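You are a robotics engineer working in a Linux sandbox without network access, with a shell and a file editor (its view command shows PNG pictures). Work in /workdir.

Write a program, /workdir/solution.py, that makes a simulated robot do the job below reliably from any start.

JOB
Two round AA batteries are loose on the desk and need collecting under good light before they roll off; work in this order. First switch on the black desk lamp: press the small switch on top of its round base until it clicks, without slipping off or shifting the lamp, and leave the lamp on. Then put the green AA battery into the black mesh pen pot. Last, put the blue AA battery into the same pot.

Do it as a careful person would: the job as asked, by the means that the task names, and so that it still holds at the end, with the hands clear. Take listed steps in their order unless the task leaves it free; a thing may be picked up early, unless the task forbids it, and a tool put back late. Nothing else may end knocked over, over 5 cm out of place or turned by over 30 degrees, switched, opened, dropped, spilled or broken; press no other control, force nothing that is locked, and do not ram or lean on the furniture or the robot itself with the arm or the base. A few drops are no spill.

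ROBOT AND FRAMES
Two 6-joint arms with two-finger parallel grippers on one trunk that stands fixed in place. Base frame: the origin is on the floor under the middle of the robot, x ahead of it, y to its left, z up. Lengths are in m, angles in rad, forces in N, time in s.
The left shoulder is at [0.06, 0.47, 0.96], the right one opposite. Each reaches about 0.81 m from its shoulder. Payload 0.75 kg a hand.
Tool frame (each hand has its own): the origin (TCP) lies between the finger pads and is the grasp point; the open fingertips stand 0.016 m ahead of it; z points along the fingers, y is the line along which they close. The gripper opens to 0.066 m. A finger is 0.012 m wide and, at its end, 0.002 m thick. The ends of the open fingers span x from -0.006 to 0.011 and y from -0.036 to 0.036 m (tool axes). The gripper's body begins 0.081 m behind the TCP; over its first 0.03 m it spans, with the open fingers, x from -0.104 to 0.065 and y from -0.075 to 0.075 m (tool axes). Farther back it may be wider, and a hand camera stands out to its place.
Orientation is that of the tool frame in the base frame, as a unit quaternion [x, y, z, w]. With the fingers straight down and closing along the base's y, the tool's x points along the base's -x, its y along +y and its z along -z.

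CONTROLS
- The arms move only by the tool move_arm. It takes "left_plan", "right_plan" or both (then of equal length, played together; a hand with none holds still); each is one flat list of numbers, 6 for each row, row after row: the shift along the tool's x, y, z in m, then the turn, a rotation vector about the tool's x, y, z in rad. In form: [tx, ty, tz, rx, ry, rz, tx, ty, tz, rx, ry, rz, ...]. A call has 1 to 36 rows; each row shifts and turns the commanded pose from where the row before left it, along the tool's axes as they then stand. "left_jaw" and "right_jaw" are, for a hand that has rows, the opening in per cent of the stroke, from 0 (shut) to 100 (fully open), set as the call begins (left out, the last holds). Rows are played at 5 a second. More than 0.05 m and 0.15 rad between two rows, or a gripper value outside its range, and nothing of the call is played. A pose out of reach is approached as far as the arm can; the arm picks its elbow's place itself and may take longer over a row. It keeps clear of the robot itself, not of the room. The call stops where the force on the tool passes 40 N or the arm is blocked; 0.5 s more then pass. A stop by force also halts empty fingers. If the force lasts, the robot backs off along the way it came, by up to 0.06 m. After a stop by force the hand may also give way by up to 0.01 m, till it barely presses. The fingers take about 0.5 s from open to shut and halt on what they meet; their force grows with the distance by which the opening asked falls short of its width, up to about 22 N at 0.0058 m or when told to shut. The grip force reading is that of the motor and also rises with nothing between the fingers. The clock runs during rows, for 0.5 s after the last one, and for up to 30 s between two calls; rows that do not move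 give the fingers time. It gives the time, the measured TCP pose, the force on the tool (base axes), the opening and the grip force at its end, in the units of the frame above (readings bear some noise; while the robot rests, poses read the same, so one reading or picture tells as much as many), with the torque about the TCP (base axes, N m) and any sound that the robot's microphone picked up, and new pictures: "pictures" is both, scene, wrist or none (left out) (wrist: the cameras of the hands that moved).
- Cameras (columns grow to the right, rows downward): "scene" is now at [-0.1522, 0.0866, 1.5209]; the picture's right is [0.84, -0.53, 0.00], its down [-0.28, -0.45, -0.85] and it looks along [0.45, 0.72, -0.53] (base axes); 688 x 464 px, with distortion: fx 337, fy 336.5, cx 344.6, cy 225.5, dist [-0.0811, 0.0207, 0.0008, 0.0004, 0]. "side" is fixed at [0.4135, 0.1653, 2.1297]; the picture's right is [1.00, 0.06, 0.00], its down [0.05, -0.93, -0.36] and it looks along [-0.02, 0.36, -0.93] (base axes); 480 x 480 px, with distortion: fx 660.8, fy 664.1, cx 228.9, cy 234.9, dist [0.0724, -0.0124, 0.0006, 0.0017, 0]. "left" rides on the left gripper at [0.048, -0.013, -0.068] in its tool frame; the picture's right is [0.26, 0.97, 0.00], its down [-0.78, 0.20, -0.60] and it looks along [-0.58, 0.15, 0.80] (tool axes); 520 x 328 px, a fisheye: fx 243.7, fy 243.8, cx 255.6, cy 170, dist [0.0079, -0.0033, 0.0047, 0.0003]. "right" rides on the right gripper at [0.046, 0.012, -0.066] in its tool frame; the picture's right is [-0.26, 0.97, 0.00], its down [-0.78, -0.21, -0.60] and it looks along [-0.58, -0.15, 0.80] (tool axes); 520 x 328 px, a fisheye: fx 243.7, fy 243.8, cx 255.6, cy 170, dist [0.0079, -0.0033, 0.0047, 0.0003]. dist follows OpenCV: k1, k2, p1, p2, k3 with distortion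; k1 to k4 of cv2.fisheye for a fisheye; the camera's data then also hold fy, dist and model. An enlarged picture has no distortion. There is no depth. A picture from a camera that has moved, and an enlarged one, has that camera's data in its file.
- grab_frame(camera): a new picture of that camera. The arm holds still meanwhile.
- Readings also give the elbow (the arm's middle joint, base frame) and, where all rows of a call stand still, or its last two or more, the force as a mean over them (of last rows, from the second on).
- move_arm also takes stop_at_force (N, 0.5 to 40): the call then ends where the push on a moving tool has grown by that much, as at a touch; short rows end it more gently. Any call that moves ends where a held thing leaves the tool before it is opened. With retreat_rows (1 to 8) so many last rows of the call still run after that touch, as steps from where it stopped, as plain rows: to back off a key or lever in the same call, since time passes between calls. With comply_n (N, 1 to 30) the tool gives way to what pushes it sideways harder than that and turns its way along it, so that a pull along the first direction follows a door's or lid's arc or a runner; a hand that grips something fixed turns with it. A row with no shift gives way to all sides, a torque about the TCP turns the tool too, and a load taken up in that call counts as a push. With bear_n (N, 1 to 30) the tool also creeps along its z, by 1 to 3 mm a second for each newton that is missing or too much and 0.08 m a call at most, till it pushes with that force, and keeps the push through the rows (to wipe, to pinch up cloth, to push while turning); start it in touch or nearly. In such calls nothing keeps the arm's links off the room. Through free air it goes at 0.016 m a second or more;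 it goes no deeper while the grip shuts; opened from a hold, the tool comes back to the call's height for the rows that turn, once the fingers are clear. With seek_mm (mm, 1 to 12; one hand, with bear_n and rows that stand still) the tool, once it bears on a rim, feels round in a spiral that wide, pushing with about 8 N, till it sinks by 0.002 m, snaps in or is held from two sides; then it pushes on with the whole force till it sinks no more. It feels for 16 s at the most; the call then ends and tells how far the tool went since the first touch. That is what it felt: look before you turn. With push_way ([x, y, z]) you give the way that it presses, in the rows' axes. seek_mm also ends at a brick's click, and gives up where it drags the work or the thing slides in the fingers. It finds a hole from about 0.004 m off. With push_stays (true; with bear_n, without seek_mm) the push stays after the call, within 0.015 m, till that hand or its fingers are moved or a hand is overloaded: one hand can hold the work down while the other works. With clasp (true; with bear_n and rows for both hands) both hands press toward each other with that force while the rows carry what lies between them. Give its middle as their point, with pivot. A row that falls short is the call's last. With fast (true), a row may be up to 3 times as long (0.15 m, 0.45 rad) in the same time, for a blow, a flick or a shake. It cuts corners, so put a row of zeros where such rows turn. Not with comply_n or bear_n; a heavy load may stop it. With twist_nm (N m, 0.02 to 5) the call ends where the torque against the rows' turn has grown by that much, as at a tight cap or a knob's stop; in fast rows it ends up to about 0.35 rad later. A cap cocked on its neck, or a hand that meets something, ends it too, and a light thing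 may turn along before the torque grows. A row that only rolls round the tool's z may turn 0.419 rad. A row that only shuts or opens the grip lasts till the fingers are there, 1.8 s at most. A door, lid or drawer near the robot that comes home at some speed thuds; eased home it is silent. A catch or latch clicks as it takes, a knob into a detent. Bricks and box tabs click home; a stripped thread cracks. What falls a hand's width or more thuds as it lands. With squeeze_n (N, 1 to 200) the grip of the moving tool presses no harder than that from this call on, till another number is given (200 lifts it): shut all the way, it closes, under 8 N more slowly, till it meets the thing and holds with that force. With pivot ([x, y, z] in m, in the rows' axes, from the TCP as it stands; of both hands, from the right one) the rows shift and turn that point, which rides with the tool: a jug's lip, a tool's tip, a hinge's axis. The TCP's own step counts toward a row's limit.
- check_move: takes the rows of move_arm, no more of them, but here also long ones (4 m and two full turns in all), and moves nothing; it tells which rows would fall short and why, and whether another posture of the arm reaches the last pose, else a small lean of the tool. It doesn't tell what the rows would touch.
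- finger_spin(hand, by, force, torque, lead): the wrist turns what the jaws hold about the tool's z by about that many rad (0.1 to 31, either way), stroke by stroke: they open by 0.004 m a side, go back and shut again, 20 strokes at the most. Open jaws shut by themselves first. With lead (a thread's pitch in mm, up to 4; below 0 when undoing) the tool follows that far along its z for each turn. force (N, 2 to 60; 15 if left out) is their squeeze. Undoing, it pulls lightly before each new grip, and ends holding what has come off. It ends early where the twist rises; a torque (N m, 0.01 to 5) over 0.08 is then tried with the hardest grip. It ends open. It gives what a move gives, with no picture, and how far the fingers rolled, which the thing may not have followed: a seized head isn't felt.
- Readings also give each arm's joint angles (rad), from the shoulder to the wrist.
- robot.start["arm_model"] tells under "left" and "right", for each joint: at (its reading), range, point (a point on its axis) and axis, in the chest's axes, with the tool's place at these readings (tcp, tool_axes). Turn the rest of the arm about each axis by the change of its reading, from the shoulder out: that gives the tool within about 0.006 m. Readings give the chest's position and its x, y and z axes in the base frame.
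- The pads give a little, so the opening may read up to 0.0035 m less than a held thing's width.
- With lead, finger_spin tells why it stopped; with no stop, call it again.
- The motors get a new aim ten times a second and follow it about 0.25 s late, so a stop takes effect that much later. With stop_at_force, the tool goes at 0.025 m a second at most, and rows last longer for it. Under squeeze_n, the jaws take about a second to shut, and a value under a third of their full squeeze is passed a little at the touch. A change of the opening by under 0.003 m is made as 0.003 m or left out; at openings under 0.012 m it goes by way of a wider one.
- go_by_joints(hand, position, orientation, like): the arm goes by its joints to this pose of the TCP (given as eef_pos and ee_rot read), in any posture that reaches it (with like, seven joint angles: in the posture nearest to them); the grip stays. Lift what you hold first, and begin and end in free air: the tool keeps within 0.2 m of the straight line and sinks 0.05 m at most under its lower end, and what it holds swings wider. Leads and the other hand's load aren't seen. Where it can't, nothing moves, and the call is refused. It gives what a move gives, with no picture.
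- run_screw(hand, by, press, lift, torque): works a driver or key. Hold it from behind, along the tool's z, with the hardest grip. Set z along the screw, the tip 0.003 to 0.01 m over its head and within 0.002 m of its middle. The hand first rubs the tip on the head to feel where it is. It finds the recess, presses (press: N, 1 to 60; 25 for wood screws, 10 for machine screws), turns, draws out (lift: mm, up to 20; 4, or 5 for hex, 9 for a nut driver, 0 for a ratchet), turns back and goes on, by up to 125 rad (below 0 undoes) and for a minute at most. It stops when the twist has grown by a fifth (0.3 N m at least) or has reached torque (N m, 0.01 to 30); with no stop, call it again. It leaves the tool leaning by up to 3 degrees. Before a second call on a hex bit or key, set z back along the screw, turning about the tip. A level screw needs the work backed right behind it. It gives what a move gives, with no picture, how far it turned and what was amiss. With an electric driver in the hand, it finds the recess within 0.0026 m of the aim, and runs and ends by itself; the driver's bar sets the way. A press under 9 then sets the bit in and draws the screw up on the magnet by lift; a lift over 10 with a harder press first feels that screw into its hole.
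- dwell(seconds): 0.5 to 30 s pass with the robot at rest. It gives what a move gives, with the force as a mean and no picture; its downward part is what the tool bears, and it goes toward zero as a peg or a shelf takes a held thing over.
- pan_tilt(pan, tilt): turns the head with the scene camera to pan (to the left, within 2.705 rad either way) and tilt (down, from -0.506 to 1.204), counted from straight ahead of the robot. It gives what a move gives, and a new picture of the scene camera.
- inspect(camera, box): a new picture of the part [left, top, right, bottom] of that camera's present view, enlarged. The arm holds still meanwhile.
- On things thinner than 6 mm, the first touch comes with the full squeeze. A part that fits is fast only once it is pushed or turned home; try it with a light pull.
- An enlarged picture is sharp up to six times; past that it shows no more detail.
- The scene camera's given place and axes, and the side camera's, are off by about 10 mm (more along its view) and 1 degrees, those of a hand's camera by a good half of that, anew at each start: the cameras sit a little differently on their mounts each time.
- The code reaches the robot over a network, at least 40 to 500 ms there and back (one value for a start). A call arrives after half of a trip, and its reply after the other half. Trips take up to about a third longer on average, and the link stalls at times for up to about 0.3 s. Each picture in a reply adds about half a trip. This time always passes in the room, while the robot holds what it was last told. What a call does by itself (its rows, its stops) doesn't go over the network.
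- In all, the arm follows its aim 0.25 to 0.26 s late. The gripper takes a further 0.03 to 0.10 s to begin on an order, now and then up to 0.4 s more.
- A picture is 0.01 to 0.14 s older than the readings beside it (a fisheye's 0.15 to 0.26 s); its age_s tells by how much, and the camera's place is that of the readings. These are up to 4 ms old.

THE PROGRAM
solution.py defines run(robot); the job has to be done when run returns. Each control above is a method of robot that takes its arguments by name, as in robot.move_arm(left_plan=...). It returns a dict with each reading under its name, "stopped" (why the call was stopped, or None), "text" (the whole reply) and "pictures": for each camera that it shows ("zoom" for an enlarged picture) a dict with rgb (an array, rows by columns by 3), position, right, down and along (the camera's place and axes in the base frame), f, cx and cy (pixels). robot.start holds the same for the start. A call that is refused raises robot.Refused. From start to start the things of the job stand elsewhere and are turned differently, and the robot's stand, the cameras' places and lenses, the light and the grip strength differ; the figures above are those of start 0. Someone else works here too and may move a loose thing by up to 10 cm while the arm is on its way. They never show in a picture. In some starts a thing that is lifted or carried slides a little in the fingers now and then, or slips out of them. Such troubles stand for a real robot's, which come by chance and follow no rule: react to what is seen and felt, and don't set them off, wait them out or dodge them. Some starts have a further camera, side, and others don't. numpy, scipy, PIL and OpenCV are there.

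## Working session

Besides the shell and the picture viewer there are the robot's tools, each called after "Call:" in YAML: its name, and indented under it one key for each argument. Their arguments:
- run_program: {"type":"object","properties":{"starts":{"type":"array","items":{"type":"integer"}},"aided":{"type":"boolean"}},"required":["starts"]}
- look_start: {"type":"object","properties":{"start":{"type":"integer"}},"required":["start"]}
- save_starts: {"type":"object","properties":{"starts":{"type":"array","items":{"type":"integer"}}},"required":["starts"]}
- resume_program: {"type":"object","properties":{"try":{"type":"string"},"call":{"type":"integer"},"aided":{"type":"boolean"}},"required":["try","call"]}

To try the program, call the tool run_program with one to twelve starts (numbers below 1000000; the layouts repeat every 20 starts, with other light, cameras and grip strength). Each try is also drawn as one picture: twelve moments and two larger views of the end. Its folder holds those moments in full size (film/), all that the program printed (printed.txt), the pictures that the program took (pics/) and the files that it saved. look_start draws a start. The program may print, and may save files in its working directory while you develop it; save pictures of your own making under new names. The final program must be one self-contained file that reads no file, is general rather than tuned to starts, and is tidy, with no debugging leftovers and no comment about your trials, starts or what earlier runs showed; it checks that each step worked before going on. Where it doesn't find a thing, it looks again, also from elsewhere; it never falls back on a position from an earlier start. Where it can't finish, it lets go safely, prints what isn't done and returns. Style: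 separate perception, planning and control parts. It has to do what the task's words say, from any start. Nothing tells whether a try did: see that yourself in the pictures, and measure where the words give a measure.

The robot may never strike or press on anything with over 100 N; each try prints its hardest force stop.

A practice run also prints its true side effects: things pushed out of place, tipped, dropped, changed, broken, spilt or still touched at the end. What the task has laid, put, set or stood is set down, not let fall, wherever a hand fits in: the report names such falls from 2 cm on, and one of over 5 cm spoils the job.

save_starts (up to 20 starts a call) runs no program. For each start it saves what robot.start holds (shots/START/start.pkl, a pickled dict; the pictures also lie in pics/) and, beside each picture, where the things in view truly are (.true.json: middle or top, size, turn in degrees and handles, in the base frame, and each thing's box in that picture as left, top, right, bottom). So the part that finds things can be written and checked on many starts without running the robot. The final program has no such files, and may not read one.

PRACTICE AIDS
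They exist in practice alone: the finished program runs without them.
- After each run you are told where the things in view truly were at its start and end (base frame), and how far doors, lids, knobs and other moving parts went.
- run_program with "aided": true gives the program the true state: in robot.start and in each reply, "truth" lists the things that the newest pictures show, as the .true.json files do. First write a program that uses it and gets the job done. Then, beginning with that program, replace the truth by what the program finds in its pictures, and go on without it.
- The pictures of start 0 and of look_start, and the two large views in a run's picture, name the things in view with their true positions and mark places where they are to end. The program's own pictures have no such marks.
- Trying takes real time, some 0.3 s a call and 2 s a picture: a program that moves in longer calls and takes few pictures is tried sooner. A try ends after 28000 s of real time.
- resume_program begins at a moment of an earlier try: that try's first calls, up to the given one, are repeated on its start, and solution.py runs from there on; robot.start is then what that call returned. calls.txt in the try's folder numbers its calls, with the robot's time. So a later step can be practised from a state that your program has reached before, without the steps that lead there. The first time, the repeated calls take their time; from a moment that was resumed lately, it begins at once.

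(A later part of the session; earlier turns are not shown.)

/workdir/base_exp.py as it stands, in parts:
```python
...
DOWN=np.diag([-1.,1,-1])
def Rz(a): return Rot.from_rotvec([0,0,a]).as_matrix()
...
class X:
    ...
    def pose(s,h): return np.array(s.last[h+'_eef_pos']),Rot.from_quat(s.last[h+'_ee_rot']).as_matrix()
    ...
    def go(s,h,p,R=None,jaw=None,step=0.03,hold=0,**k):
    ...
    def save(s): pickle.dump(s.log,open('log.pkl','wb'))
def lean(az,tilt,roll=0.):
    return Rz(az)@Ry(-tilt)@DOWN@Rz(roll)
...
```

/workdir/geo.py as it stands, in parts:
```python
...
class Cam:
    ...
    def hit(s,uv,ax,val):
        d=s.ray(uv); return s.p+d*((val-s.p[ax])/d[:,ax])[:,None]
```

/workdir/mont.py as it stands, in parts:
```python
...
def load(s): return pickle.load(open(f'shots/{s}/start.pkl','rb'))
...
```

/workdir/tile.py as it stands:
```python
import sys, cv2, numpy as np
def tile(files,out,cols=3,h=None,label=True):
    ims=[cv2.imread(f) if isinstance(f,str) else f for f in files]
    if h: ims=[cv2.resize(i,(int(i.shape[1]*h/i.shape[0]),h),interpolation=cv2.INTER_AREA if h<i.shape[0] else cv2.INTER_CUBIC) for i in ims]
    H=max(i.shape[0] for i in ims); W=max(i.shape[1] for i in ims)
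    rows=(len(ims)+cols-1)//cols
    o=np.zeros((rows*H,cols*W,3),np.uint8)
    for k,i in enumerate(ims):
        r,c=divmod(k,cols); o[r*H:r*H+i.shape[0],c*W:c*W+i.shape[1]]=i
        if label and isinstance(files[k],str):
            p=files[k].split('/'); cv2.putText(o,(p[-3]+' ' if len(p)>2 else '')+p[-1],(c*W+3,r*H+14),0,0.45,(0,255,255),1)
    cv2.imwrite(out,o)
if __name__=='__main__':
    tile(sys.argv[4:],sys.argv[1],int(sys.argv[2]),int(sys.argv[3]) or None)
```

View /tmp/t.png

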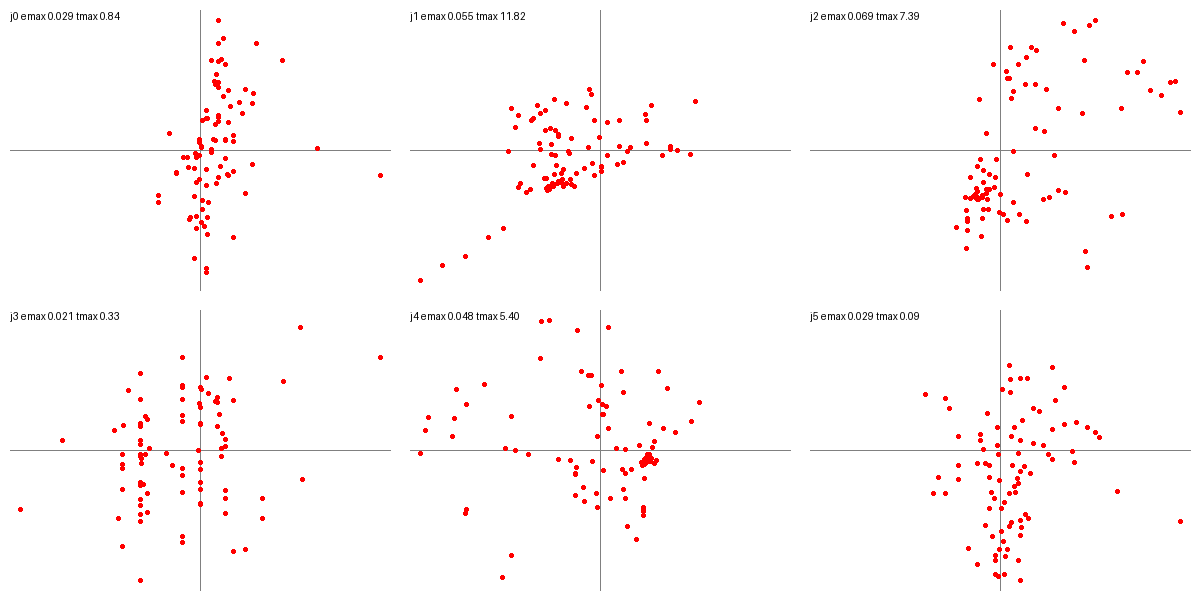

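```bash
cd /workdir; cat base_exp.py > solution.py; cat >> solution.py <<'E'
def run(robot):
    x=X(robot)
    import builtins
    pr=builtins.print
    globals()['print']=lambda *a,**k:None
    p,R=x.pose('right')
    x.go('right',p+[-0.1,0,0.0],DOWN)
    x.go('right',[0.24,-0.47,1.08],DOWN)
    az=np.arctan2(-0.42,0.33); B=Rz(az); R=lean(az,0.1); P=np.array([0.39,0.05,0.9])
    def err(): return ' '.join(f'{v:5.1f}' for v in B.T@(x.pose('left')[0]-x.cmd['left'][0])*1000)+f" [{x.last['left_force']@B[:,0]:5.1f} {x.last['left_force'][2]:4.1f}]"
    def step(d,n=3,**k):
        x.go('left',x.cmd['left'][0]+B@np.array(d)/1000,R,**k); o=[err()]
        for i in range(n):
            x.last.update(robot.dwell(seconds=0.5*2**i)); o.append(err())
        pr(f'{str(d):14s}',' | '.join(o))
    x.go('left',P,R); step([0,0,0])
    for d in ([0,0,-50],[0,0,-5],[3,0,0],[3,0,0],[3,0,0],[0,0,-5],[-3,0,0],[-3,0,0],[-3,0,0],[0,0,-5],[0,3,0],[0,3,0],[0,-3,0],[0,-3,0],[0,0,5],[0,0,5],[0,0,5],[0,0,5],[0,0,5],[0,0,50],[0,0,-20],[0,0,-10],[20,0,-10],[0,0,-10],[-20,0,-10],[0,0,-10]): step(d)
    x.save()
E
```

```text
(no output)
```

Call:
run_program:
  starts: [1]
  aided: true

```text
start 1: the program ran to its end; ended at 172 s after 111 calls; force stops 0; side effects: none; picture: runs/008_start1/film.png
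truly, at the start (base frame, m): desk lamp switch middle [0.517, -0.177, 0.782], slid to -0.0 (shut 0.0, open 0.002); rechargeable cell middle [0.32, 0.079, 0.767], turned 99.0 degrees; pen pot middle [0.493, 0.063, 0.809], turned -119.0 degrees; rechargeable cell middle [0.386, 0.014, 0.767], turned -48.0 degrees; desk lamp middle [0.47, -0.249, 0.988], turned 0.0 degrees
truly, at the end (base frame, m): desk lamp switch middle [0.517, -0.177, 0.782], slid to -0.0 (shut 0.0, open 0.002); rechargeable cell middle [0.32, 0.079, 0.767], turned 99.0 degrees; pen pot middle [0.493, 0.063, 0.809], turned -119.0 degrees; rechargeable cell middle [0.386, 0.014, 0.767], turned -48.0 degrees; desk lamp middle [0.47, -0.249, 0.988], turned 0.0 degrees; notebook middle [0.61, 0.24, 0.766], turned -2.0 degrees; water bowl middle [0.71, 0.053, 0.786], turned -90.0 degrees; sponge middle [0.6, 0.39, 0.776]
truly, parts that move: desk lamp switch slides from 0 (shut) to 2 (open) mm: -0 at the start, -0 to -0 on the way, -0 at the end
] |  -0.9  -0.5  -8.0 [ 13.1 -1.4]
[0, 0, -5]       0.0  -0.8  -3.7 [ 15.2  0.1] |  -0.1  -0.7  -3.8 [ 13.6  0.4] |  -0.3  -0.8  -4.0 [ 12.2 -0.4] |  -0.6  -0.7  -4.1 [  9.3 -0.1]
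[0, 3, 0]       -0.4  -1.8  -4.0 [  5.8 -0.7] |  -0.5  -1.7  -4.0 [  5.6 -0.9] |  -0.5  -1.6  -3.9 [  5.9 -0.5] |  -0.5  -1.3  -3.8 [  3.5  0.3]
[0, 3, 0]       -0.5  -1.8  -3.8 [  3.7 -1.2] |  -0.5  -1.6  -3.7 [  4.2 -0.8] |  -0.5  -1.5  -3.7 [  3.5 -0.8] |  -0.4  -1.3  -3.5 [  2.9 -1.1]
[0, -3, 0]      -0.4   1.5  -3.5 [  8.3 -0.6] |  -0.5   1.4  -3.6 [  8.3 -0.2] |  -0.6   1.3  -3.6 [  7.3  0.2] |  -0.7   1.1  -3.7 [  6.4 -0.2]
[0, -3, 0]      -0.5   1.6  -3.7 [ -2.3 -1.9] |  -0.5   1.5  -3.6 [ -1.3 -1.3] |  -0.4   1.3  -3.4 [ -0.2 -1.6] |  -0.2   1.2  -3.2 [  0.3 -2.4]
[0, 0, 5]       -1.2   0.4  -8.0 [ -0.6 -3.6] |  -1.6   0.4  -7.8 [ -0.1 -3.3] |  -1.3   0.4  -7.3 [  1.0 -3.1] |  -1.2   0.3  -6.8 [  0.7 -3.1]
[0, 0, 5]       -2.4   0.1 -11.8 [ -1.2 -5.6] |  -2.4   0.1 -11.4 [ -0.9 -5.8] |  -2.3   0.0 -11.0 [  0.1 -5.1] |  -1.8  -0.2 -10.0 [  0.7 -4.8]
[0, 0, 5]       -3.9  -0.3 -14.9 [ -4.7 -7.4] |  -3.3  -0.2 -14.3 [ -3.1 -6.6] |  -3.0  -0.2 -13.7 [ -1.2 -6.9] |  -2.7  -0.5 -12.6 [  0.2 -5.7]
[0, 0, 5]       -4.1  -0.5 -17.4 [  3.8 -7.9] |  -3.9  -0.5 -16.9 [  4.9 -7.1] |  -3.8  -0.3 -16.3 [  4.0 -7.1] |  -3.3  -0.7 -15.3 [  4.3 -7.4]
[0, 0, 5]       -4.3  -0.6 -18.3 [  1.8 -8.5] |  -4.1  -0.5 -17.5 [  2.6 -7.5] |  -3.9  -0.5 -16.7 [  4.9 -7.9] |  -3.4  -0.8 -15.7 [  5.6 -6.6]
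[0, 0, 50]      -3.8  -0.5 -18.6 [ -2.0 -8.3] |  -3.7  -0.4 -17.3 [ -0.7 -9.3] |  -3.0  -0.4 -16.2 [  0.2 -7.3] |  -2.8  -0.5 -15.2 [  2.7 -6.7]
[0, 0, -20]      0.3  -0.5  -1.1 [ 13.4  3.1] |   0.2  -0.5  -1.4 [ 13.3  2.9] |  -0.1  -0.7  -1.6 [ 11.3  3.5] |  -0.3  -0.8  -1.8 [  7.7  1.8]
[0, 0, -10]      0.4  -0.7   3.4 [  9.2  4.1] |   0.2  -0.8   2.9 [  7.6  4.8] |   0.1  -0.8   2.5 [  5.8  2.9] |  -0.2  -0.9   2.0 [  5.1  2.8]
[20, 0, -10]    -3.2  -0.9   3.9 [-22.3 -2.0] |  -2.0  -1.0   3.8 [-22.8 -1.9] |  -1.7  -1.0   4.0 [-20.7 -1.2] |  -1.4  -1.0   4.1 [-17.4 -0.5]
[0, 0, -10]      0.1  -0.8   7.6 [ -1.8  4.9] |   0.2  -0.8   7.2 [ -1.2  4.7] |   0.2  -0.7   7.0 [ -2.4  3.1] |   0.0  -0.7   6.3 [ -3.1  3.4]
[-20, 0, -10]   -1.1  -0.9 -14.2 [ 24.3 -3.8] |  -1.8  -0.8 -14.0 [ 23.2 -3.1] |  -1.9  -0.8 -13.8 [ 22.1 -4.7] |  -1.9  -1.0 -13.5 [ 18.2 -4.0]
[0, 0, -10]     -0.2  -1.0  -5.9 [ 17.8  0.1] |  -0.4  -0.8  -6.0 [ 15.1 -0.5] |  -0.6  -0.7  -6.1 [ 12.9  0.2] |  -0.6  -0.6  -6.4 [ 12.1 -0.4]
```

```bash
cd /workdir; cat runs/008_start1/printed.txt
```

```text
[0, 0, 0]       -2.3  -0.5   3.2 [-16.3 -0.5] |  -2.0  -0.5   3.3 [-13.1  0.7] |  -1.7  -0.4   3.3 [-11.7  1.2] |  -1.6  -0.7   3.3 [ -9.7  1.0]
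[0, 0, -50]      2.4  -0.6   7.8 [  3.7  5.7] |   2.1  -0.7   6.7 [  4.7  6.4] |   1.9  -0.6   6.2 [  2.4  4.7] |   1.5  -0.5   5.5 [  0.8  4.4]
[0, 0, -5]       2.3  -0.6   7.3 [  5.7  5.3] |   2.1  -0.5   6.7 [  5.1  5.1] |   1.8  -0.6   6.2 [  2.4  4.6] |   1.6  -0.2   5.3 [  1.3  3.7]
[3, 0, 0]       -0.5  -0.5   3.8 [-21.2 -0.5] |  -0.2  -0.4   3.9 [-20.4 -0.2] |   0.1  -0.4   4.0 [-18.0  0.0] |   0.6  -0.3   4.0 [-14.9  1.3]
[3, 0, 0]       -0.3  -0.2   4.0 [-20.9 -0.6] |  -0.1  -0.3   4.1 [-19.9  0.3] |   0.2  -0.3   4.3 [-17.7  0.8] |   0.6  -0.5   3.9 [-14.5  0.1]
[3, 0, 0]       -0.7  -0.3   3.2 [-20.8 -0.5] |  -0.5  -0.3   3.2 [-20.3 -0.8] |  -0.3  -0.4   3.4 [-17.3  0.1] |   0.2  -0.5   3.4 [-14.6  0.7]
[0, 0, -5]       0.5  -0.4   6.7 [ -2.7  5.1] |   0.5  -0.4   6.4 [ -3.2  4.1] |   0.6  -0.3   6.1 [ -4.2  4.2] |   0.4  -0.3   5.6 [ -3.0  3.6]
[-3, 0, 0]       1.6  -0.1   2.5 [ 10.0  3.0] |   0.9  -0.2   1.6 [  9.8  3.4] |   0.7  -0.2   1.3 [  7.2  3.5] |   0.7  -0.3   0.7 [  4.0  2.5]
[-3, 0, 0]       0.3  -0.0  -4.0 [ 14.2  0.7] |   0.1  -0.1  -4.1 [ 12.5  0.1] |  -0.1  -0.1  -4.3 [ 10.1  0.7] |  -0.3  -0.2  -4.4 [  8.7 -0.2]
[-3, 0, 0]      -0.4  -0.4  -8.1 [ 18.7 -0.9] |  -0.6  -0.4  -8.1 [ 18.7 -0.7] |  -0.8  -0.5  -8.1 [ 14.9 -1.9] |  -0.9  -0.5  -8.0 [ 13.1 -1.4]
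[0, 0, -5]       0.0  -0.8  -3.7 [ 15.2  0.1] |  -0.1  -0.7  -3.8 [ 13.6  0.4] |  -0.3  -0.8  -4.0 [ 12.2 -0.4] |  -0.6  -0.7  -4.1 [  9.3 -0.1]
[0, 3, 0]       -0.4  -1.8  -4.0 [  5.8 -0.7] |  -0.5  -1.7  -4.0 [  5.6 -0.9] |  -0.5  -1.6  -3.9 [  5.9 -0.5] |  -0.5  -1.3  -3.8 [  3.5  0.3]
[0, 3, 0]       -0.5  -1.8  -3.8 [  3.7 -1.2] |  -0.5  -1.6  -3.7 [  4.2 -0.8] |  -0.5  -1.5  -3.7 [  3.5 -0.8] |  -0.4  -1.3  -3.5 [  2.9 -1.1]
[0, -3, 0]      -0.4   1.5  -3.5 [  8.3 -0.6] |  -0.5   1.4  -3.6 [  8.3 -0.2] |  -0.6   1.3  -3.6 [  7.3  0.2] |  -0.7   1.1  -3.7 [  6.4 -0.2]
[0, -3, 0]      -0.5   1.6  -3.7 [ -2.3 -1.9] |  -0.5   1.5  -3.6 [ -1.3 -1.3] |  -0.4   1.3  -3.4 [ -0.2 -1.6] |  -0.2   1.2  -3.2 [  0.3 -2.4]
[0, 0, 5]       -1.2   0.4  -8.0 [ -0.6 -3.6] |  -1.6   0.4  -7.8 [ -0.1 -3.3] |  -1.3   0.4  -7.3 [  1.0 -3.1] |  -1.2   0.3  -6.8 [  0.7 -3.1]
[0, 0, 5]       -2.4   0.1 -11.8 [ -1.2 -5.6] |  -2.4   0.1 -11.4 [ -0.9 -5.8] |  -2.3   0.0 -11.0 [  0.1 -5.1] |  -1.8  -0.2 -10.0 [  0.7 -4.8]
[0, 0, 5]       -3.9  -0.3 -14.9 [ -4.7 -7.4] |  -3.3  -0.2 -14.3 [ -3.1 -6.6] |  -3.0  -0.2 -13.7 [ -1.2 -6.9] |  -2.7  -0.5 -12.6 [  0.2 -5.7]
[0, 0, 5]       -4.1  -0.5 -17.4 [  3.8 -7.9] |  -3.9  -0.5 -16.9 [  4.9 -7.1] |  -3.8  -0.3 -16.3 [  4.0 -7.1] |  -3.3  -0.7 -15.3 [  4.3 -7.4]
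[0, 0, 5]       -4.3  -0.6 -18.3 [  1.8 -8.5] |  -4.1  -0.5 -17.5 [  2.6 -7.5] |  -3.9  -0.5 -16.7 [  4.9 -7.9] |  -3.4  -0.8 -15.7 [  5.6 -6.6]
[0, 0, 50]      -3.8  -0.5 -18.6 [ -2.0 -8.3] |  -3.7  -0.4 -17.3 [ -0.7 -9.3] |  -3.0  -0.4 -16.2 [  0.2 -7.3] |  -2.8  -0.5 -15.2 [  2.7 -6.7]
[0, 0, -20]      0.3  -0.5  -1.1 [ 13.4  3.1] |   0.2  -0.5  -1.4 [ 13.3  2.9] |  -0.1  -0.7  -1.6 [ 11.3  3.5] |  -0.3  -0.8  -1.8 [  7.7  1.8]
[0, 0, -10]      0.4  -0.7   3.4 [  9.2  4.1] |   0.2  -0.8   2.9 [  7.6  4.8] |   0.1  -0.8   2.5 [  5.8  2.9] |  -0.2  -0.9   2.0 [  5.1  2.8]
[20, 0, -10]    -3.2  -0.9   3.9 [-22.3 -2.0] |  -2.0  -1.0   3.8 [-22.8 -1.9] |  -1.7  -1.0   4.0 [-20.7 -1.2] |  -1.4  -1.0   4.1 [-17.4 -0.5]
[0, 0, -10]      0.1  -0.8   7.6 [ -1.8  4.9] |   0.2  -0.8   7.2 [ -1.2  4.7] |   0.2  -0.7   7.0 [ -2.4  3.1] |   0.0  -0.7   6.3 [ -3.1  3.4]
[-20, 0, -10]   -1.1  -0.9 -14.2 [ 24.3 -3.8] |  -1.8  -0.8 -14.0 [ 23.2 -3.1] |  -1.9  -0.8 -13.8 [ 22.1 -4.7] |  -1.9  -1.0 -13.5 [ 18.2 -4.0]
[0, 0, -10]     -0.2  -1.0  -5.9 [ 17.8  0.1] |  -0.4  -0.8  -6.0 [ 15.1 -0.5] |  -0.6  -0.7  -6.1 [ 12.9  0.2] |  -0.6  -0.6  -6.4 [ 12.1 -0.4]
```

```bash
cd /workdir; cat > g6.py <<'E'
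from geo import *
import pickle
c=Cam('runs/005_start1/pics/008_scene')
for z in(0.80,0.82,0.833): print(z,c.hit([(200,455),(400,392),(520,356)],2,z)[:,:2].ravel())
print('desk edge',c.hit([(10,443),(300,385),(600,320)],2,0.76)[:,:2].ravel())
c=Cam(pickle.load(open('shots/1/start.pkl','rb'))['pictures']['side'])
for z in(0.80,0.82,0.833): print(z,c.hit([(100,220),(230,190),(470,128)],2,z)[:,:2].ravel())
c=Cam(pickle.load(open('shots/0/start.pkl','rb'))['pictures']['side'])
print(c.hit([(115,340),(105,470),(0,240)],2,0.82)[:,:2].ravel())
ims=[]
for f in ['runs/005_start1/pics/011_left','runs/005_start1/pics/028_left','runs/005_start1/pics/030_left','runs/007_start1/pics/047_left']:
    im=cv2.imread(f+'.png')[80:260,100:420]; im=(255*(im/255.)**0.5).astype('u1'); ims.append(cv2.resize(im,None,fx=2.5,fy=2.5,interpolation=cv2.INTER_CUBIC))
from tile import tile
tile(ims,'/tmp/t.png',2)
E
python3 g6.py
```

```text
0.8 [ 0.1435  0.1793  0.1855 -0.1864  0.2048 -0.4503]
0.82 [ 0.1362  0.1737  0.177  -0.1817  0.1957 -0.438 ]
0.833 [ 0.1315  0.17    0.1715 -0.1786  0.1899 -0.4301]
desk edge [ 0.2388  0.5486  0.2569 -0.0022  0.2645 -0.7146]
0.8 [ 0.1797 -0.2482  0.188   0.0118  0.1918  0.5019]
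0.82 [ 0.1846 -0.2455  0.1929  0.0105  0.1966  0.4928]
0.833 [ 0.1879 -0.2436  0.196   0.0096  0.1997  0.4869]
[ 0.1704  0.4335  0.1818  0.1933 -0.0955  0.631 ]
```

View /tmp/t.png

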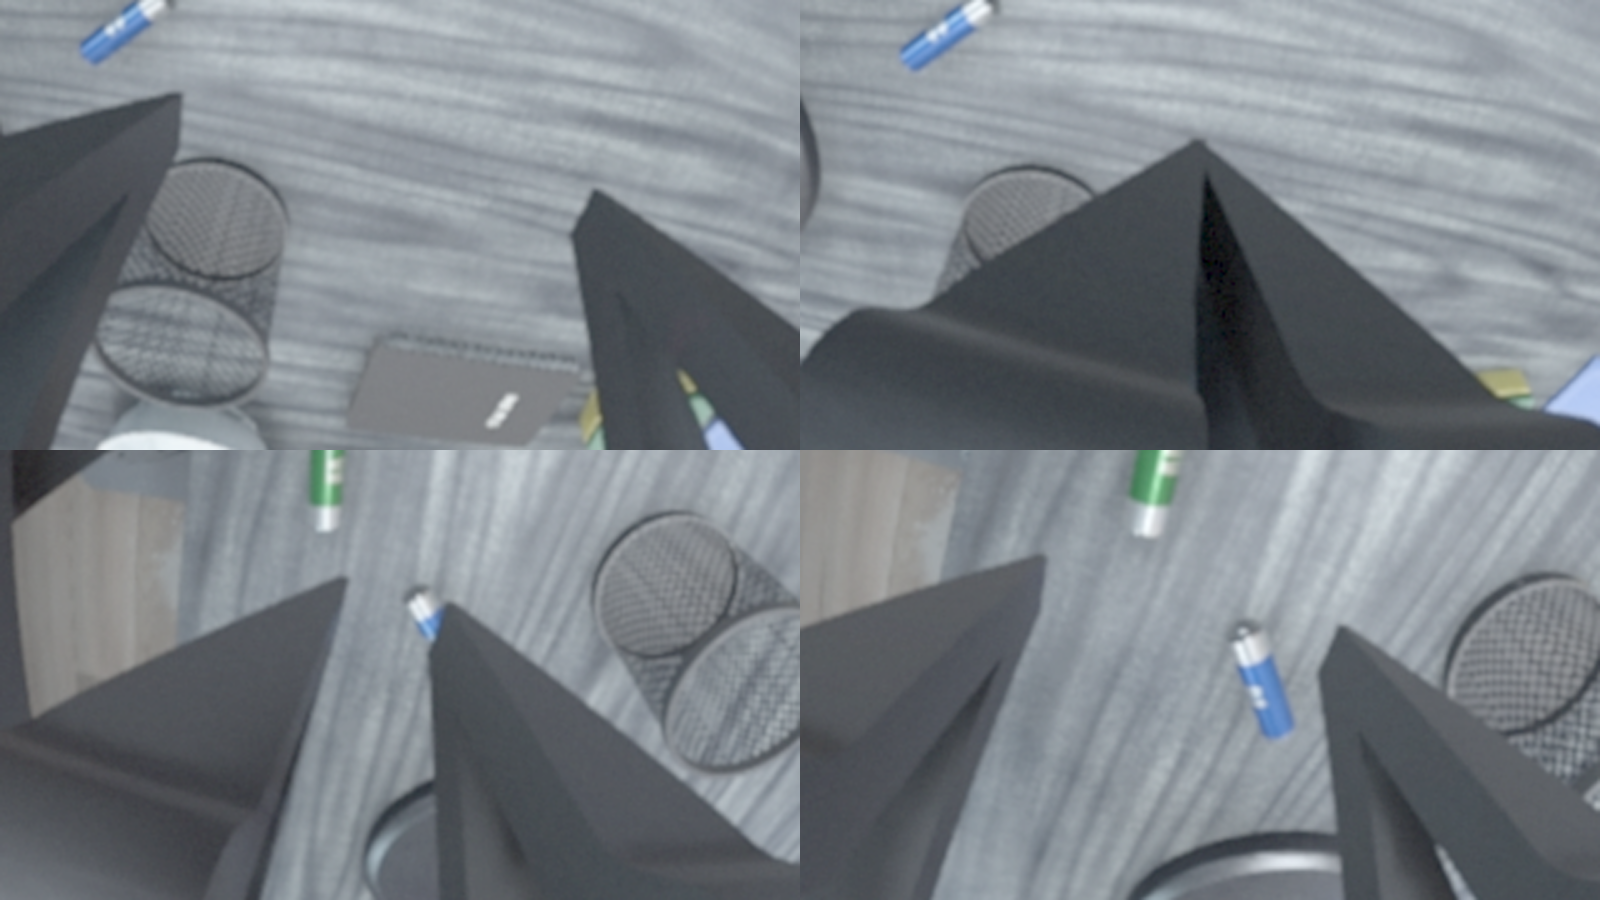

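```bash
cd /workdir; cat > src/00_head.py <<'E'
"""Switch on the desk lamp, then put the green and the blue AA cell into the pen pot.

Parts: geometry, perception (pictures -> places), planning (places -> poses and
paths), control (poses -> robot calls) and the job itself. Units: m, rad, N.
"""
from dataclasses import dataclass

import cv2
import numpy as np
from scipy import ndimage
from scipy.spatial.transform import Rotation

# Sizes of the things. The lamp's parts are given from the middle of its foot.
DESK_Z = 0.76
CELL_RADIUS, CELL_LENGTH, CELL_CAP = 0.00725, 0.050, 0.010
POT_RADIUS, POT_HEIGHT = 0.040, 0.098
BASE_RADIUS, BASE_HEIGHT = 0.085, 0.020
BUTTON, BUTTON_RADIUS, BUTTON_HEIGHT = np.array([0.047, -0.030, 0.025]), 0.0077, 0.0045

UP = np.array([0.0, 0.0, 1.0])


class Trouble(Exception):
    """A step did not work out."""


# ------------------------------------------------------------------ geometry

def unit(v):
    return v / np.maximum(np.linalg.norm(v, axis=-1, keepdims=True), 1e-12)


def turn(rotvec):
    return Rotation.from_rotvec(rotvec).as_matrix()


def about(axis, angle):
    """Rotation matrices about axis 0, 1 or 2, for an angle or an array of angles."""
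    angle = np.asarray(angle, float)
    i, j = (axis + 1) % 3, (axis + 2) % 3
    m = np.zeros(angle.shape + (3, 3))
    m[..., axis, axis] = 1
    m[..., i, i] = m[..., j, j] = np.cos(angle)
    m[..., j, i] = np.sin(angle)
    m[..., i, j] = -np.sin(angle)
    return m


def heading(angle):
    """Level unit vectors."""
    return np.stack([np.cos(angle), np.sin(angle), np.zeros_like(angle)], -1)


def bearing(v):
    return np.arctan2(v[..., 1], v[..., 0])


def level_distance(a, b):
    return np.linalg.norm((a - b)[..., :2], axis=-1)


def wrap(angle):
    return (angle + np.pi) % (2 * np.pi) - np.pi


E
cat > src/10_view.py <<'E'
# ------------------------------------------------------------------ perception

class View:
    """One picture with its camera."""

    def __init__(self, picture, origin=None, axes=None):
        self.rgb = np.asarray(picture["rgb"], np.float32)
        self.grey = self.rgb.mean(2)
        self.size = np.array(self.grey.shape[::-1])
        if origin is None:
            origin = picture["position"]
            axes = np.column_stack([picture["right"], picture["down"], picture["along"]])
        self.origin = np.array(origin, float)
        self.axes = Rotation.from_matrix(axes).as_matrix()
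        self.focal = np.array([picture["f"], picture.get("fy", picture["f"])], float)
        self.centre = np.array([picture["cx"], picture["cy"]], float)
        self.dist = np.array(picture.get("dist", np.zeros(5)), float)
        self.fisheye = picture.get("model") == "fisheye"
        self._smooth = {}

    def project(self, points):
        """Pixels of points; those outside the lens's field land far off the picture."""
        x, y, z = np.moveaxis((points - self.origin) @ self.axes, -1, 0)
        k = self.dist
        radius = np.maximum(np.hypot(x, y), 1e-9)
        if self.fisheye:
            angle = np.arctan2(radius, z)
            seen = angle < 1.08
            a2 = angle * angle
            scale = angle * (1 + a2 * (k[0] + a2 * (k[1] + a2 * (k[2] + a2 * k[3])))) / radius
            u, v = x * scale, y * scale
        else:
            seen = radius < 2.0 * z
            x, y = x / np.maximum(z, 1e-3), y / np.maximum(z, 1e-3)
            r2 = x * x + y * y
            scale = 1 + r2 * (k[0] + r2 * (k[1] + r2 * k[4]))
            u = x * scale + 2 * k[2] * x * y + k[3] * (r2 + 2 * x * x)
            v = y * scale + 2 * k[3] * x * y + k[2] * (r2 + 2 * y * y)
        return np.where(seen[..., None], np.stack([u, v], -1) * self.focal + self.centre, -1e4)

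    def rays(self, pixels):
        pixels = np.asarray(pixels, float)
        flat = ((pixels - self.centre) / self.focal).reshape(-1, 1, 2)
        lens = cv2.fisheye if self.fisheye else cv2
        xy = lens.undistortPoints(flat, np.eye(3), self.dist).reshape(pixels.shape)
        return unit(np.concatenate([xy, np.ones_like(xy[..., :1])], -1) @ self.axes.T)

    def on_level(self, pixels, z):
        rays = self.rays(pixels)
        return self.origin + rays * ((z - self.origin[2]) / np.minimum(rays[..., 2:], -0.02))

    def holds(self, pixels, border=2):
        return np.all((pixels > border) & (pixels < self.size - 1 - border), -1)

    def pixels_per_m(self, point):
        offset = point - self.origin
        return self.focal[0] / (np.linalg.norm(offset) if self.fisheye else offset @ self.axes[:, 2])

    def brightness(self, pixels, blur=0.7):
        blur = round(float(blur), 1)
        if blur not in self._smooth:
            self._smooth[blur] = cv2.GaussianBlur(self.grey, (0, 0), blur)
        return ndimage.map_coordinates(self._smooth[blur], [pixels[..., 1], pixels[..., 0]],
                                       order=1, mode="nearest")


# An outline is an array (3, ..., n, 3): points, directions along it, and
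# directions toward the side that is expected to look lighter.

def line(start, end, lighter, count):
    share = (np.arange(count)[:, None] + 0.5) / count
    start, end, lighter = (np.asarray(v, float)[..., None, :] for v in (start, end, lighter))
    return np.stack(np.broadcast_arrays(start + share * (end - start), unit(end - start), lighter))


def arc(centre, radius, middle, half, count, lighter=1):
    """Part of a level circle; lighter is 1 for its outside and -1 for its inside."""
    share = (2 * np.arange(count) + 1) / count - 1
    angle = np.asarray(middle)[..., None] + np.asarray(half)[..., None] * share
    out = heading(angle)
    return np.stack(np.broadcast_arrays(centre[..., None, :] + radius * out,
                                        heading(angle + np.pi / 2), lighter * out))


def join(*outlines):
    return np.concatenate(outlines, -2)


def trace(view, outline):
    """Pixels of an outline, and its normals in the picture toward the lighter side."""
    points, along, lighter = outline
    pixels = view.project(points)
    tangent = unit(view.project(points + 1e-4 * along) - pixels)
    normal = tangent[..., ::-1] * [1, -1]
    side = np.sum(normal * (view.project(points + 1e-4 * lighter) - pixels), -1, keepdims=True)
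    return pixels, normal * np.sign(side)


def contrast(view, outline, step):
    """How well the picture shows each outline: -1 to 1 for each of its points."""
    pixels, normal = trace(view, outline)
    light, dark = (view.brightness(pixels + s * normal, max(0.6 * step, 0.5)) for s in (step, -step))
    return np.tanh((light - dark) / (0.1 * (light + dark) + 2)) * view.holds(pixels)


def nearest_edges(view, outline, reach):
    """For each point of an outline: the best edge across it, the normal and a weight."""
    pixels, normal = trace(view, outline)
    offsets = np.arange(-reach - 1.5, reach + 1.6, 0.5)
    profile = view.brightness(pixels[:, None] + offsets[:, None] * normal[:, None])
    rise = profile[:, 4:] - profile[:, :-4]
    offsets = offsets[2:-2]
    strength = np.clip(rise / (0.15 * (profile[:, 4:] + profile[:, :-4]) + 3), 0, None)
    peak = (rise[:, 1:-1] >= rise[:, :-2]) & (rise[:, 1:-1] > rise[:, 2:])
    merit = peak * strength[:, 1:-1] * np.exp(-0.5 * (offsets[1:-1] / reach) ** 2)
    row, best = np.arange(len(pixels)), merit.argmax(1) + 1
    before, at, after = (rise[row, best + i] for i in (-1, 0, 1))
    shift = offsets[best] + np.clip(0.25 * (after - before) / np.maximum(2 * at - before - after, 1e-6), -0.5, 0.5)
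    weight = np.minimum(strength[row, best], 1) * (merit.max(1) > 0) * view.holds(pixels)
    return pixels + shift[:, None] * normal, normal, weight


def fit_outlines(views, model, start, spread, reaches):
    """Move the parameters of model(parameters, view) until its outlines lie on edges.

    spread is how far each parameter may be from start, reaches the pixels searched in
    each round. Returns the parameters and the share of points that found their edge.
    """
    start, spread = np.asarray(start, float), np.asarray(spread, float)
    x = np.zeros(len(start))

    def pixels(at):
        return np.concatenate([v.project(model(start + at * spread, v)[0]) for v in views])

    for reach in reaches:
        found = [nearest_edges(v, model(start + x * spread, v), reach) for v in views]
        edge, normal, weight = (np.concatenate(part) for part in zip(*found))
        here = pixels(x)
        miss = np.sum((edge - here) * normal, 1)
        slope = np.stack([np.sum((pixels(x + 1e-3 * e) - here) * normal, 1) / 1e-3
                          for e in np.eye(len(x))], 1)
        weight = weight * (np.abs(slope).max(1) < 1e4)
        step = np.zeros(len(x))
        for scale in np.geomspace(reach, max(0.15 * reach, 0.5), 6):
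            w = weight / (1 + ((miss - slope @ step) / scale) ** 2) ** 2
            step = np.linalg.solve(slope.T @ (w[:, None] * slope) + np.eye(len(x)), slope.T @ (w * miss) - x)
        x = x + step
    hit = (np.abs(miss - slope @ step) < 1.0) & (weight > 0.25)
    return start + x * spread, float(hit.mean())


E
cat > fingerfit.py <<'E'
exec(open('src/00_head.py').read()); exec(open('src/10_view.py').read())
import pickle, json, glob
from scipy.optimize import least_squares
from scipy.sparse import lil_matrix
np.set_printoptions(precision=4,suppress=True,linewidth=200)
def toolview(pic,p,q,w):
    R=Rotation.from_quat(q).as_matrix(); v=View(pic); v=View(pic,R.T@(v.origin-p),R.T@v.axes); v.opening=w; return v
groups=[]
for s in range(40):
    d=pickle.load(open(f'shots/{s}/start.pkl','rb'))
    for h in('left','right'):
        g=[toolview(d['pictures'][h],d[h+'_eef_pos'],d[h+'_ee_rot'],0.066)]
        if s==1:
            for run in('005','007'):
                for e in pickle.load(open(f'runs/{run}_start1/log.pkl','rb')):
                    r=e[-1]; st=r if e[0]=='go' else e[1]
                    if h in r.get('pictures',{}) and abs(st[h+'_grip_width']-0.013)>0.001 and st[h+'_eef_pos'][2]>0.81:
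                        g.append(toolview(r['pictures'][h],st[h+'_eef_pos'],st[h+'_ee_rot'],st[h+'_grip_width']))
            print(h,[(v.opening,(v.origin*1000).round(1)) for v in g])
        groups.append(g)
def fingers(F,w):
    xp,xm,zp,zm,th,ax,ay,bx,by,y0=F; out=[]
    for s in(1,-1):
        y=w/2+y0
        A=np.array([xp,s*(y+th),zp]); out.append(line(A+0.001*np.array([ax,s*ay,-1]),A+0.04*np.array([ax,s*ay,-1]),[0,s,0.3],16))
        if w>0.04:
            B=np.array([xm,s*y,zm]); out.append(line(B,B+0.03*np.array([bx,s*by,-1]),[0,-s,0],12)); out.append(line([xp-0.001,s*y,zp],B+[0.001,0,0],[0,-s,0],6))
    return join(*out)
def moved(o,c,v):
    R=turn(c[3:]); return np.stack([(o[0]-v.origin-c[:3])@R+v.origin,o[1]@R,o[2]@R])
F=np.array([0.008,-0.004,0.016,0.016,0.0015,0.305,0.37,-0.305,0.0,0.0])
SP=[0.003]*3+[0.006]*3
C=np.zeros((len(groups),6))
grid=np.stack(np.meshgrid(*[np.arange(-12,13,1.5)/1000]*3),-1).reshape(-1,3)
for it in range(4):
    sc=[]
    for i,g in enumerate(groups):
        if it<2:
            v=g[0]; o=fingers(F,0.066); O=np.stack([o[0]-grid[:,None],*[np.broadcast_to(a,(len(grid),)+a.shape) for a in o[1:]]])
            C[i]=np.r_[grid[contrast(v,O,2.5).mean(-1).argmax()],0,0,0]
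        C[i],s=fit_outlines(g,lambda c,v:moved(fingers(F,v.opening),c,v),C[i],SP,[5,3,2]); sc.append(s)
    E=[[nearest_edges(v,moved(fingers(F,v.opening),C[i],v),4 if it<2 else 2) for v in g] for i,g in enumerate(groups)]
    use=[i for i in range(len(groups)) if sc[i]>np.percentile(sc,25) or len(groups[i])>1]
    def res(x):
        f=x[:10]; r=[]
        for k,i in enumerate(use):
            c=x[10+6*k:16+6*k]
            for v,(e,n,w) in zip(groups[i],E[i]):
                d=np.sum((v.project(moved(fingers(f,v.opening),c,v)[0])-e)*n,1); r.append(np.sqrt(w)*d/(1+(d/0.7)**2)**0.35*2)
            r.append(c/SP)
        r.append([(f[2]-0.016)/0.0005,(f[3]-0.016)/0.0005,(f[5]-0.305)/0.01,(f[8])/0.05])
        return np.concatenate(r)
    x0=np.r_[F,C[use].ravel()]; S=lil_matrix((len(res(x0)),len(x0))); S[:,:10]=1; row=0
    for k,i in enumerate(use):
        n=sum(len(e[2]) for e in E[i])+6; S[row:row+n,10+6*k:16+6*k]=1; row+=n
    r=least_squares(res,x0,jac_sparsity=S,x_scale=np.r_[[1e-3]*5,[0.03]*4,1e-3,np.tile(SP,len(use))],max_nfev=40,tr_options=dict(atol=1e-10,btol=1e-10))
    F=r.x[:10]; C[use]=r.x[10:].reshape(-1,6)
    print(it,F,np.percentile(sc,[5,25,50,75]),r.cost); print('  mean',C[use].mean(0),'std',C[use].std(0),sc[2:4])
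print(C[2:4])
E
time python3 fingerfit.py
```

```text
left [(0.066, array([ 48.3, -12.4, -67.8])), (0.066, array([ 48.5, -12.5, -68.1])), (0.0, array([ 48.3, -12.5, -68. ])), (0.015, array([ 47.4, -13.5, -68.1])), (0.046, array([ 47.8, -13.1, -67.7])), (0.046, array([ 47.9, -13.5, -67.8])), (0.021, array([ 48.3, -13.3, -68.5])), (0.046, array([ 48.3, -13.5, -68. ])), (0.046, array([ 48.3, -13.2, -67.9])), (0.021, array([ 47.8, -13.1, -69.2]))]
right [(0.066, array([ 47.6,  12.5, -68.5])), (0.0, array([ 47.7,  12.5, -68.4])), (0.0, array([ 47.6,  12.4, -68.5])), (0.0, array([ 47.7,  12.7, -68.1]))]
0 [ 0.01   -0.0036  0.0138  0.0137  0.0024  0.2139  0.4018 -0.3386  0.0873  0.0006] [0.2346 0.25   0.2794 0.2941] 2029.5280335121524
  mean [ 0.      0.0007  0.0028 -0.0013 -0.0001  0.0008] std [0.0048 0.0036 0.0059 0.0042 0.0046 0.0065] [0.24253731343283583, 0.3780487804878049]
1 [ 0.0099 -0.0015  0.0166  0.0125  0.0006  0.2131  0.4016 -0.3536  0.0965  0.0002] [0.7331 0.7794 0.8088 0.8235] 1269.6181057420472
  mean [ 0.      0.0003  0.0017 -0.0014 -0.0002  0.0002] std [0.0043 0.0035 0.0055 0.0048 0.0057 0.0057] [0.5242537313432836, 0.8048780487804879]
2 [ 0.0095 -0.0006  0.0161  0.0149  0.001   0.2121  0.4075 -0.3441  0.0927 -0.0002] [0.7647 0.8235 0.8382 0.8529] 821.7240475892551
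  mean [ 0.      0.0002  0.0007 -0.001  -0.0006  0.    ] std [0.0041 0.0037 0.0058 0.0047 0.0056 0.0051] [0.6100746268656716, 0.8475609756097561]
3 [ 0.0101  0.0004  0.0149  0.015   0.0017  0.2093  0.4129 -0.3435  0.0906 -0.0006] [0.8963 0.9706 0.9853 1.    ] 857.2848840865654
  mean [ 0.      0.0003  0.0014 -0.0013 -0.0005  0.0002] std [0.0042 0.0036 0.0059 0.0044 0.0055 0.005 ] [0.6324626865671642, 0.8475609756097561]
[[ 0.0027  0.002   0.004   0.0025  0.0035  0.0112]
 [-0.0007 -0.0039  0.0084 -0.006   0.0056  0.0056]]
real	0m47.277s
user	0m45.443s
sys	0m0.866s
```

```bash
cd /workdir; python3 - <<'E'
import re
s=open('fingerfit.py').read()
s=s.replace('''def toolview(pic,p,q,w):
    R=Rotation.from_quat(q).as_matrix(); v=View(pic); v=View(pic,R.T@(v.origin-p),R.T@v.axes); v.opening=w; return v
''','''M={}
for h in('left','right'):
    P=[];A=[]
    for s in range(40):
        d=pickle.load(open(f'shots/{s}/start.pkl','rb')); v=View(d['pictures'][h]); R=Rotation.from_quat(d[h+'_ee_rot']).as_matrix()
        P.append(R.T@(v.origin-d[h+'_eef_pos'])); A.append(R.T@v.axes)
    A=Rotation.from_matrix(A); M[h]=(np.mean(P,0),A.mean().as_matrix()); print(h,M[h][0]*1000,np.std(P,0)*1000,(A*A.mean().inv()).as_rotvec().std(0),M[h][1].T)
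def toolview(pic,p,q,w):
    v=View(pic,*M[h]); v.opening=w; return v
''')
s=s.replace("F=np.array([0.008,-0.004,0.016,0.016,0.0015,0.305,0.37,-0.305,0.0,0.0])","F=np.array([0.0101,0.0004,0.0152,0.0152,0.0017,0.2093,0.4129,-0.3435,0.0906,-0.0004])").replace("SP=[0.003]*3+[0.006]*3","SP=[0.004,0.004,0.006]+[0.007]*3").replace("            print(h,[(v.opening,(v.origin*1000).round(1)) for v in g])\n","").replace("(f[5]-0.305)/0.01","(f[5]-0.22)/0.02").replace("if it<2:\n            v=g","if it<1:\n            v=g").replace("(f[2]-0.016)/0.0005,(f[3]-0.016)/0.0005","(f[2]-0.016)/0.0002,(f[3]-0.016)/0.0002")
s+='''
for i in (2,3):
    for v in groups[i]:
        o=moved(fingers(F,v.opening),C[i],v); e,n,w=nearest_edges(v,o,3); d=np.sum((e-v.project(o[0]))*n,1)
        k=len(d)//2; print(i,v.opening,[round(float(np.median(d[a:b])),2) for a,b in ([(0,16),(16,32)] if k==16 else [(0,16),(16,28),(28,34),(34,50),(50,62),(62,68)])])
'''
open('fingerfit.py','w').write(s)
E
python3 fingerfit.py
```

```text
left [ 47.6331 -12.6044 -67.8292] [0.601  0.6845 0.1675] [0.001  0.0013 0.0011] [[ 0.2561  0.9666 -0.0003]
 [-0.7756  0.2054 -0.5969]
 [-0.5769  0.1531  0.8023]]
right [ 47.4989  12.5818 -68.1451] [0.4472 0.2857 0.3752] [0.001  0.0013 0.0011] [[-0.2559  0.9667  0.0004]
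 [-0.7759 -0.2051 -0.5965]
 [-0.5766 -0.153   0.8026]]
0 [ 0.0098  0.      0.0159  0.0159  0.0019  0.2061  0.4225 -0.3502  0.0943 -0.0003] [0.8963 0.9706 0.9853 1.    ] 531.4883387487174
  mean [ 0.      0.0001  0.0017 -0.001   0.0001  0.0002] std [0.004  0.0035 0.0059 0.0047 0.0055 0.0051] [0.8973880597014925, 0.8658536585365854]
1 [ 0.0102  0.0004  0.0159  0.016   0.0018  0.2063  0.4212 -0.3506  0.0945 -0.0003] [0.8971 0.9706 0.9853 1.    ] 493.65568877329804
  mean [ 0.      0.0002  0.0017 -0.0007  0.0001  0.0001] std [0.0042 0.0034 0.0059 0.0046 0.0049 0.0054] [0.9048507462686567, 0.7804878048780488]
2 [ 0.0101  0.0004  0.0159  0.0159  0.0019  0.2052  0.4243 -0.3525  0.0951 -0.0003] [0.9098 0.9706 0.9853 1.    ] 469.16856764592035
  mean [ 0.      0.0003  0.0018 -0.0009  0.0001  0.0003] std [0.0041 0.0035 0.0059 0.0046 0.0051 0.0053] [0.9104477611940298, 0.7804878048780488]
3 [ 0.0101  0.0004  0.0159  0.016   0.0019  0.2055  0.4232 -0.3522  0.0953 -0.0003] [0.8971 0.9706 0.9853 1.    ] 466.14329947097156
  mean [ 0.      0.0002  0.0018 -0.0007  0.0001  0.0002] std [0.0041 0.0034 0.0059 0.0045 0.0049 0.0054] [0.9067164179104478, 0.7804878048780488]
[[ 0.0038  0.0006  0.0039  0.0017  0.0046  0.0056]
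 [-0.     -0.0032  0.0093 -0.0051  0.0053  0.013 ]]
2 0.066 [-0.3, 0.02, 0.23, -0.08, 0.12, 0.01]
2 0.066 [-0.21, 0.03, 0.19, -0.17, 0.07, 0.08]
2 0.0 [-1.22, -1.99]
2 0.015 [0.22, 0.31]
2 0.046 [-0.1, -0.21, -0.07, 0.12, 0.01, -0.11]
2 0.046 [-0.03, -0.22, -0.06, 0.09, -0.05, 0.14]
2 0.021 [0.04, 0.03]
2 0.046 [-0.17, -0.2, -0.04, -0.01, -0.04, 0.03]
2 0.046 [-0.11, -0.2, -0.0, 0.06, 0.05, -0.07]
2 0.021 [0.05, 0.31]
3 0.066 [0.53, 0.14, 0.38, 1.51, -0.04, 1.36]
3 0.0 [-0.15, -0.12]
3 0.0 [0.04, -0.14]
3 0.0 [-0.13, -0.08]
```

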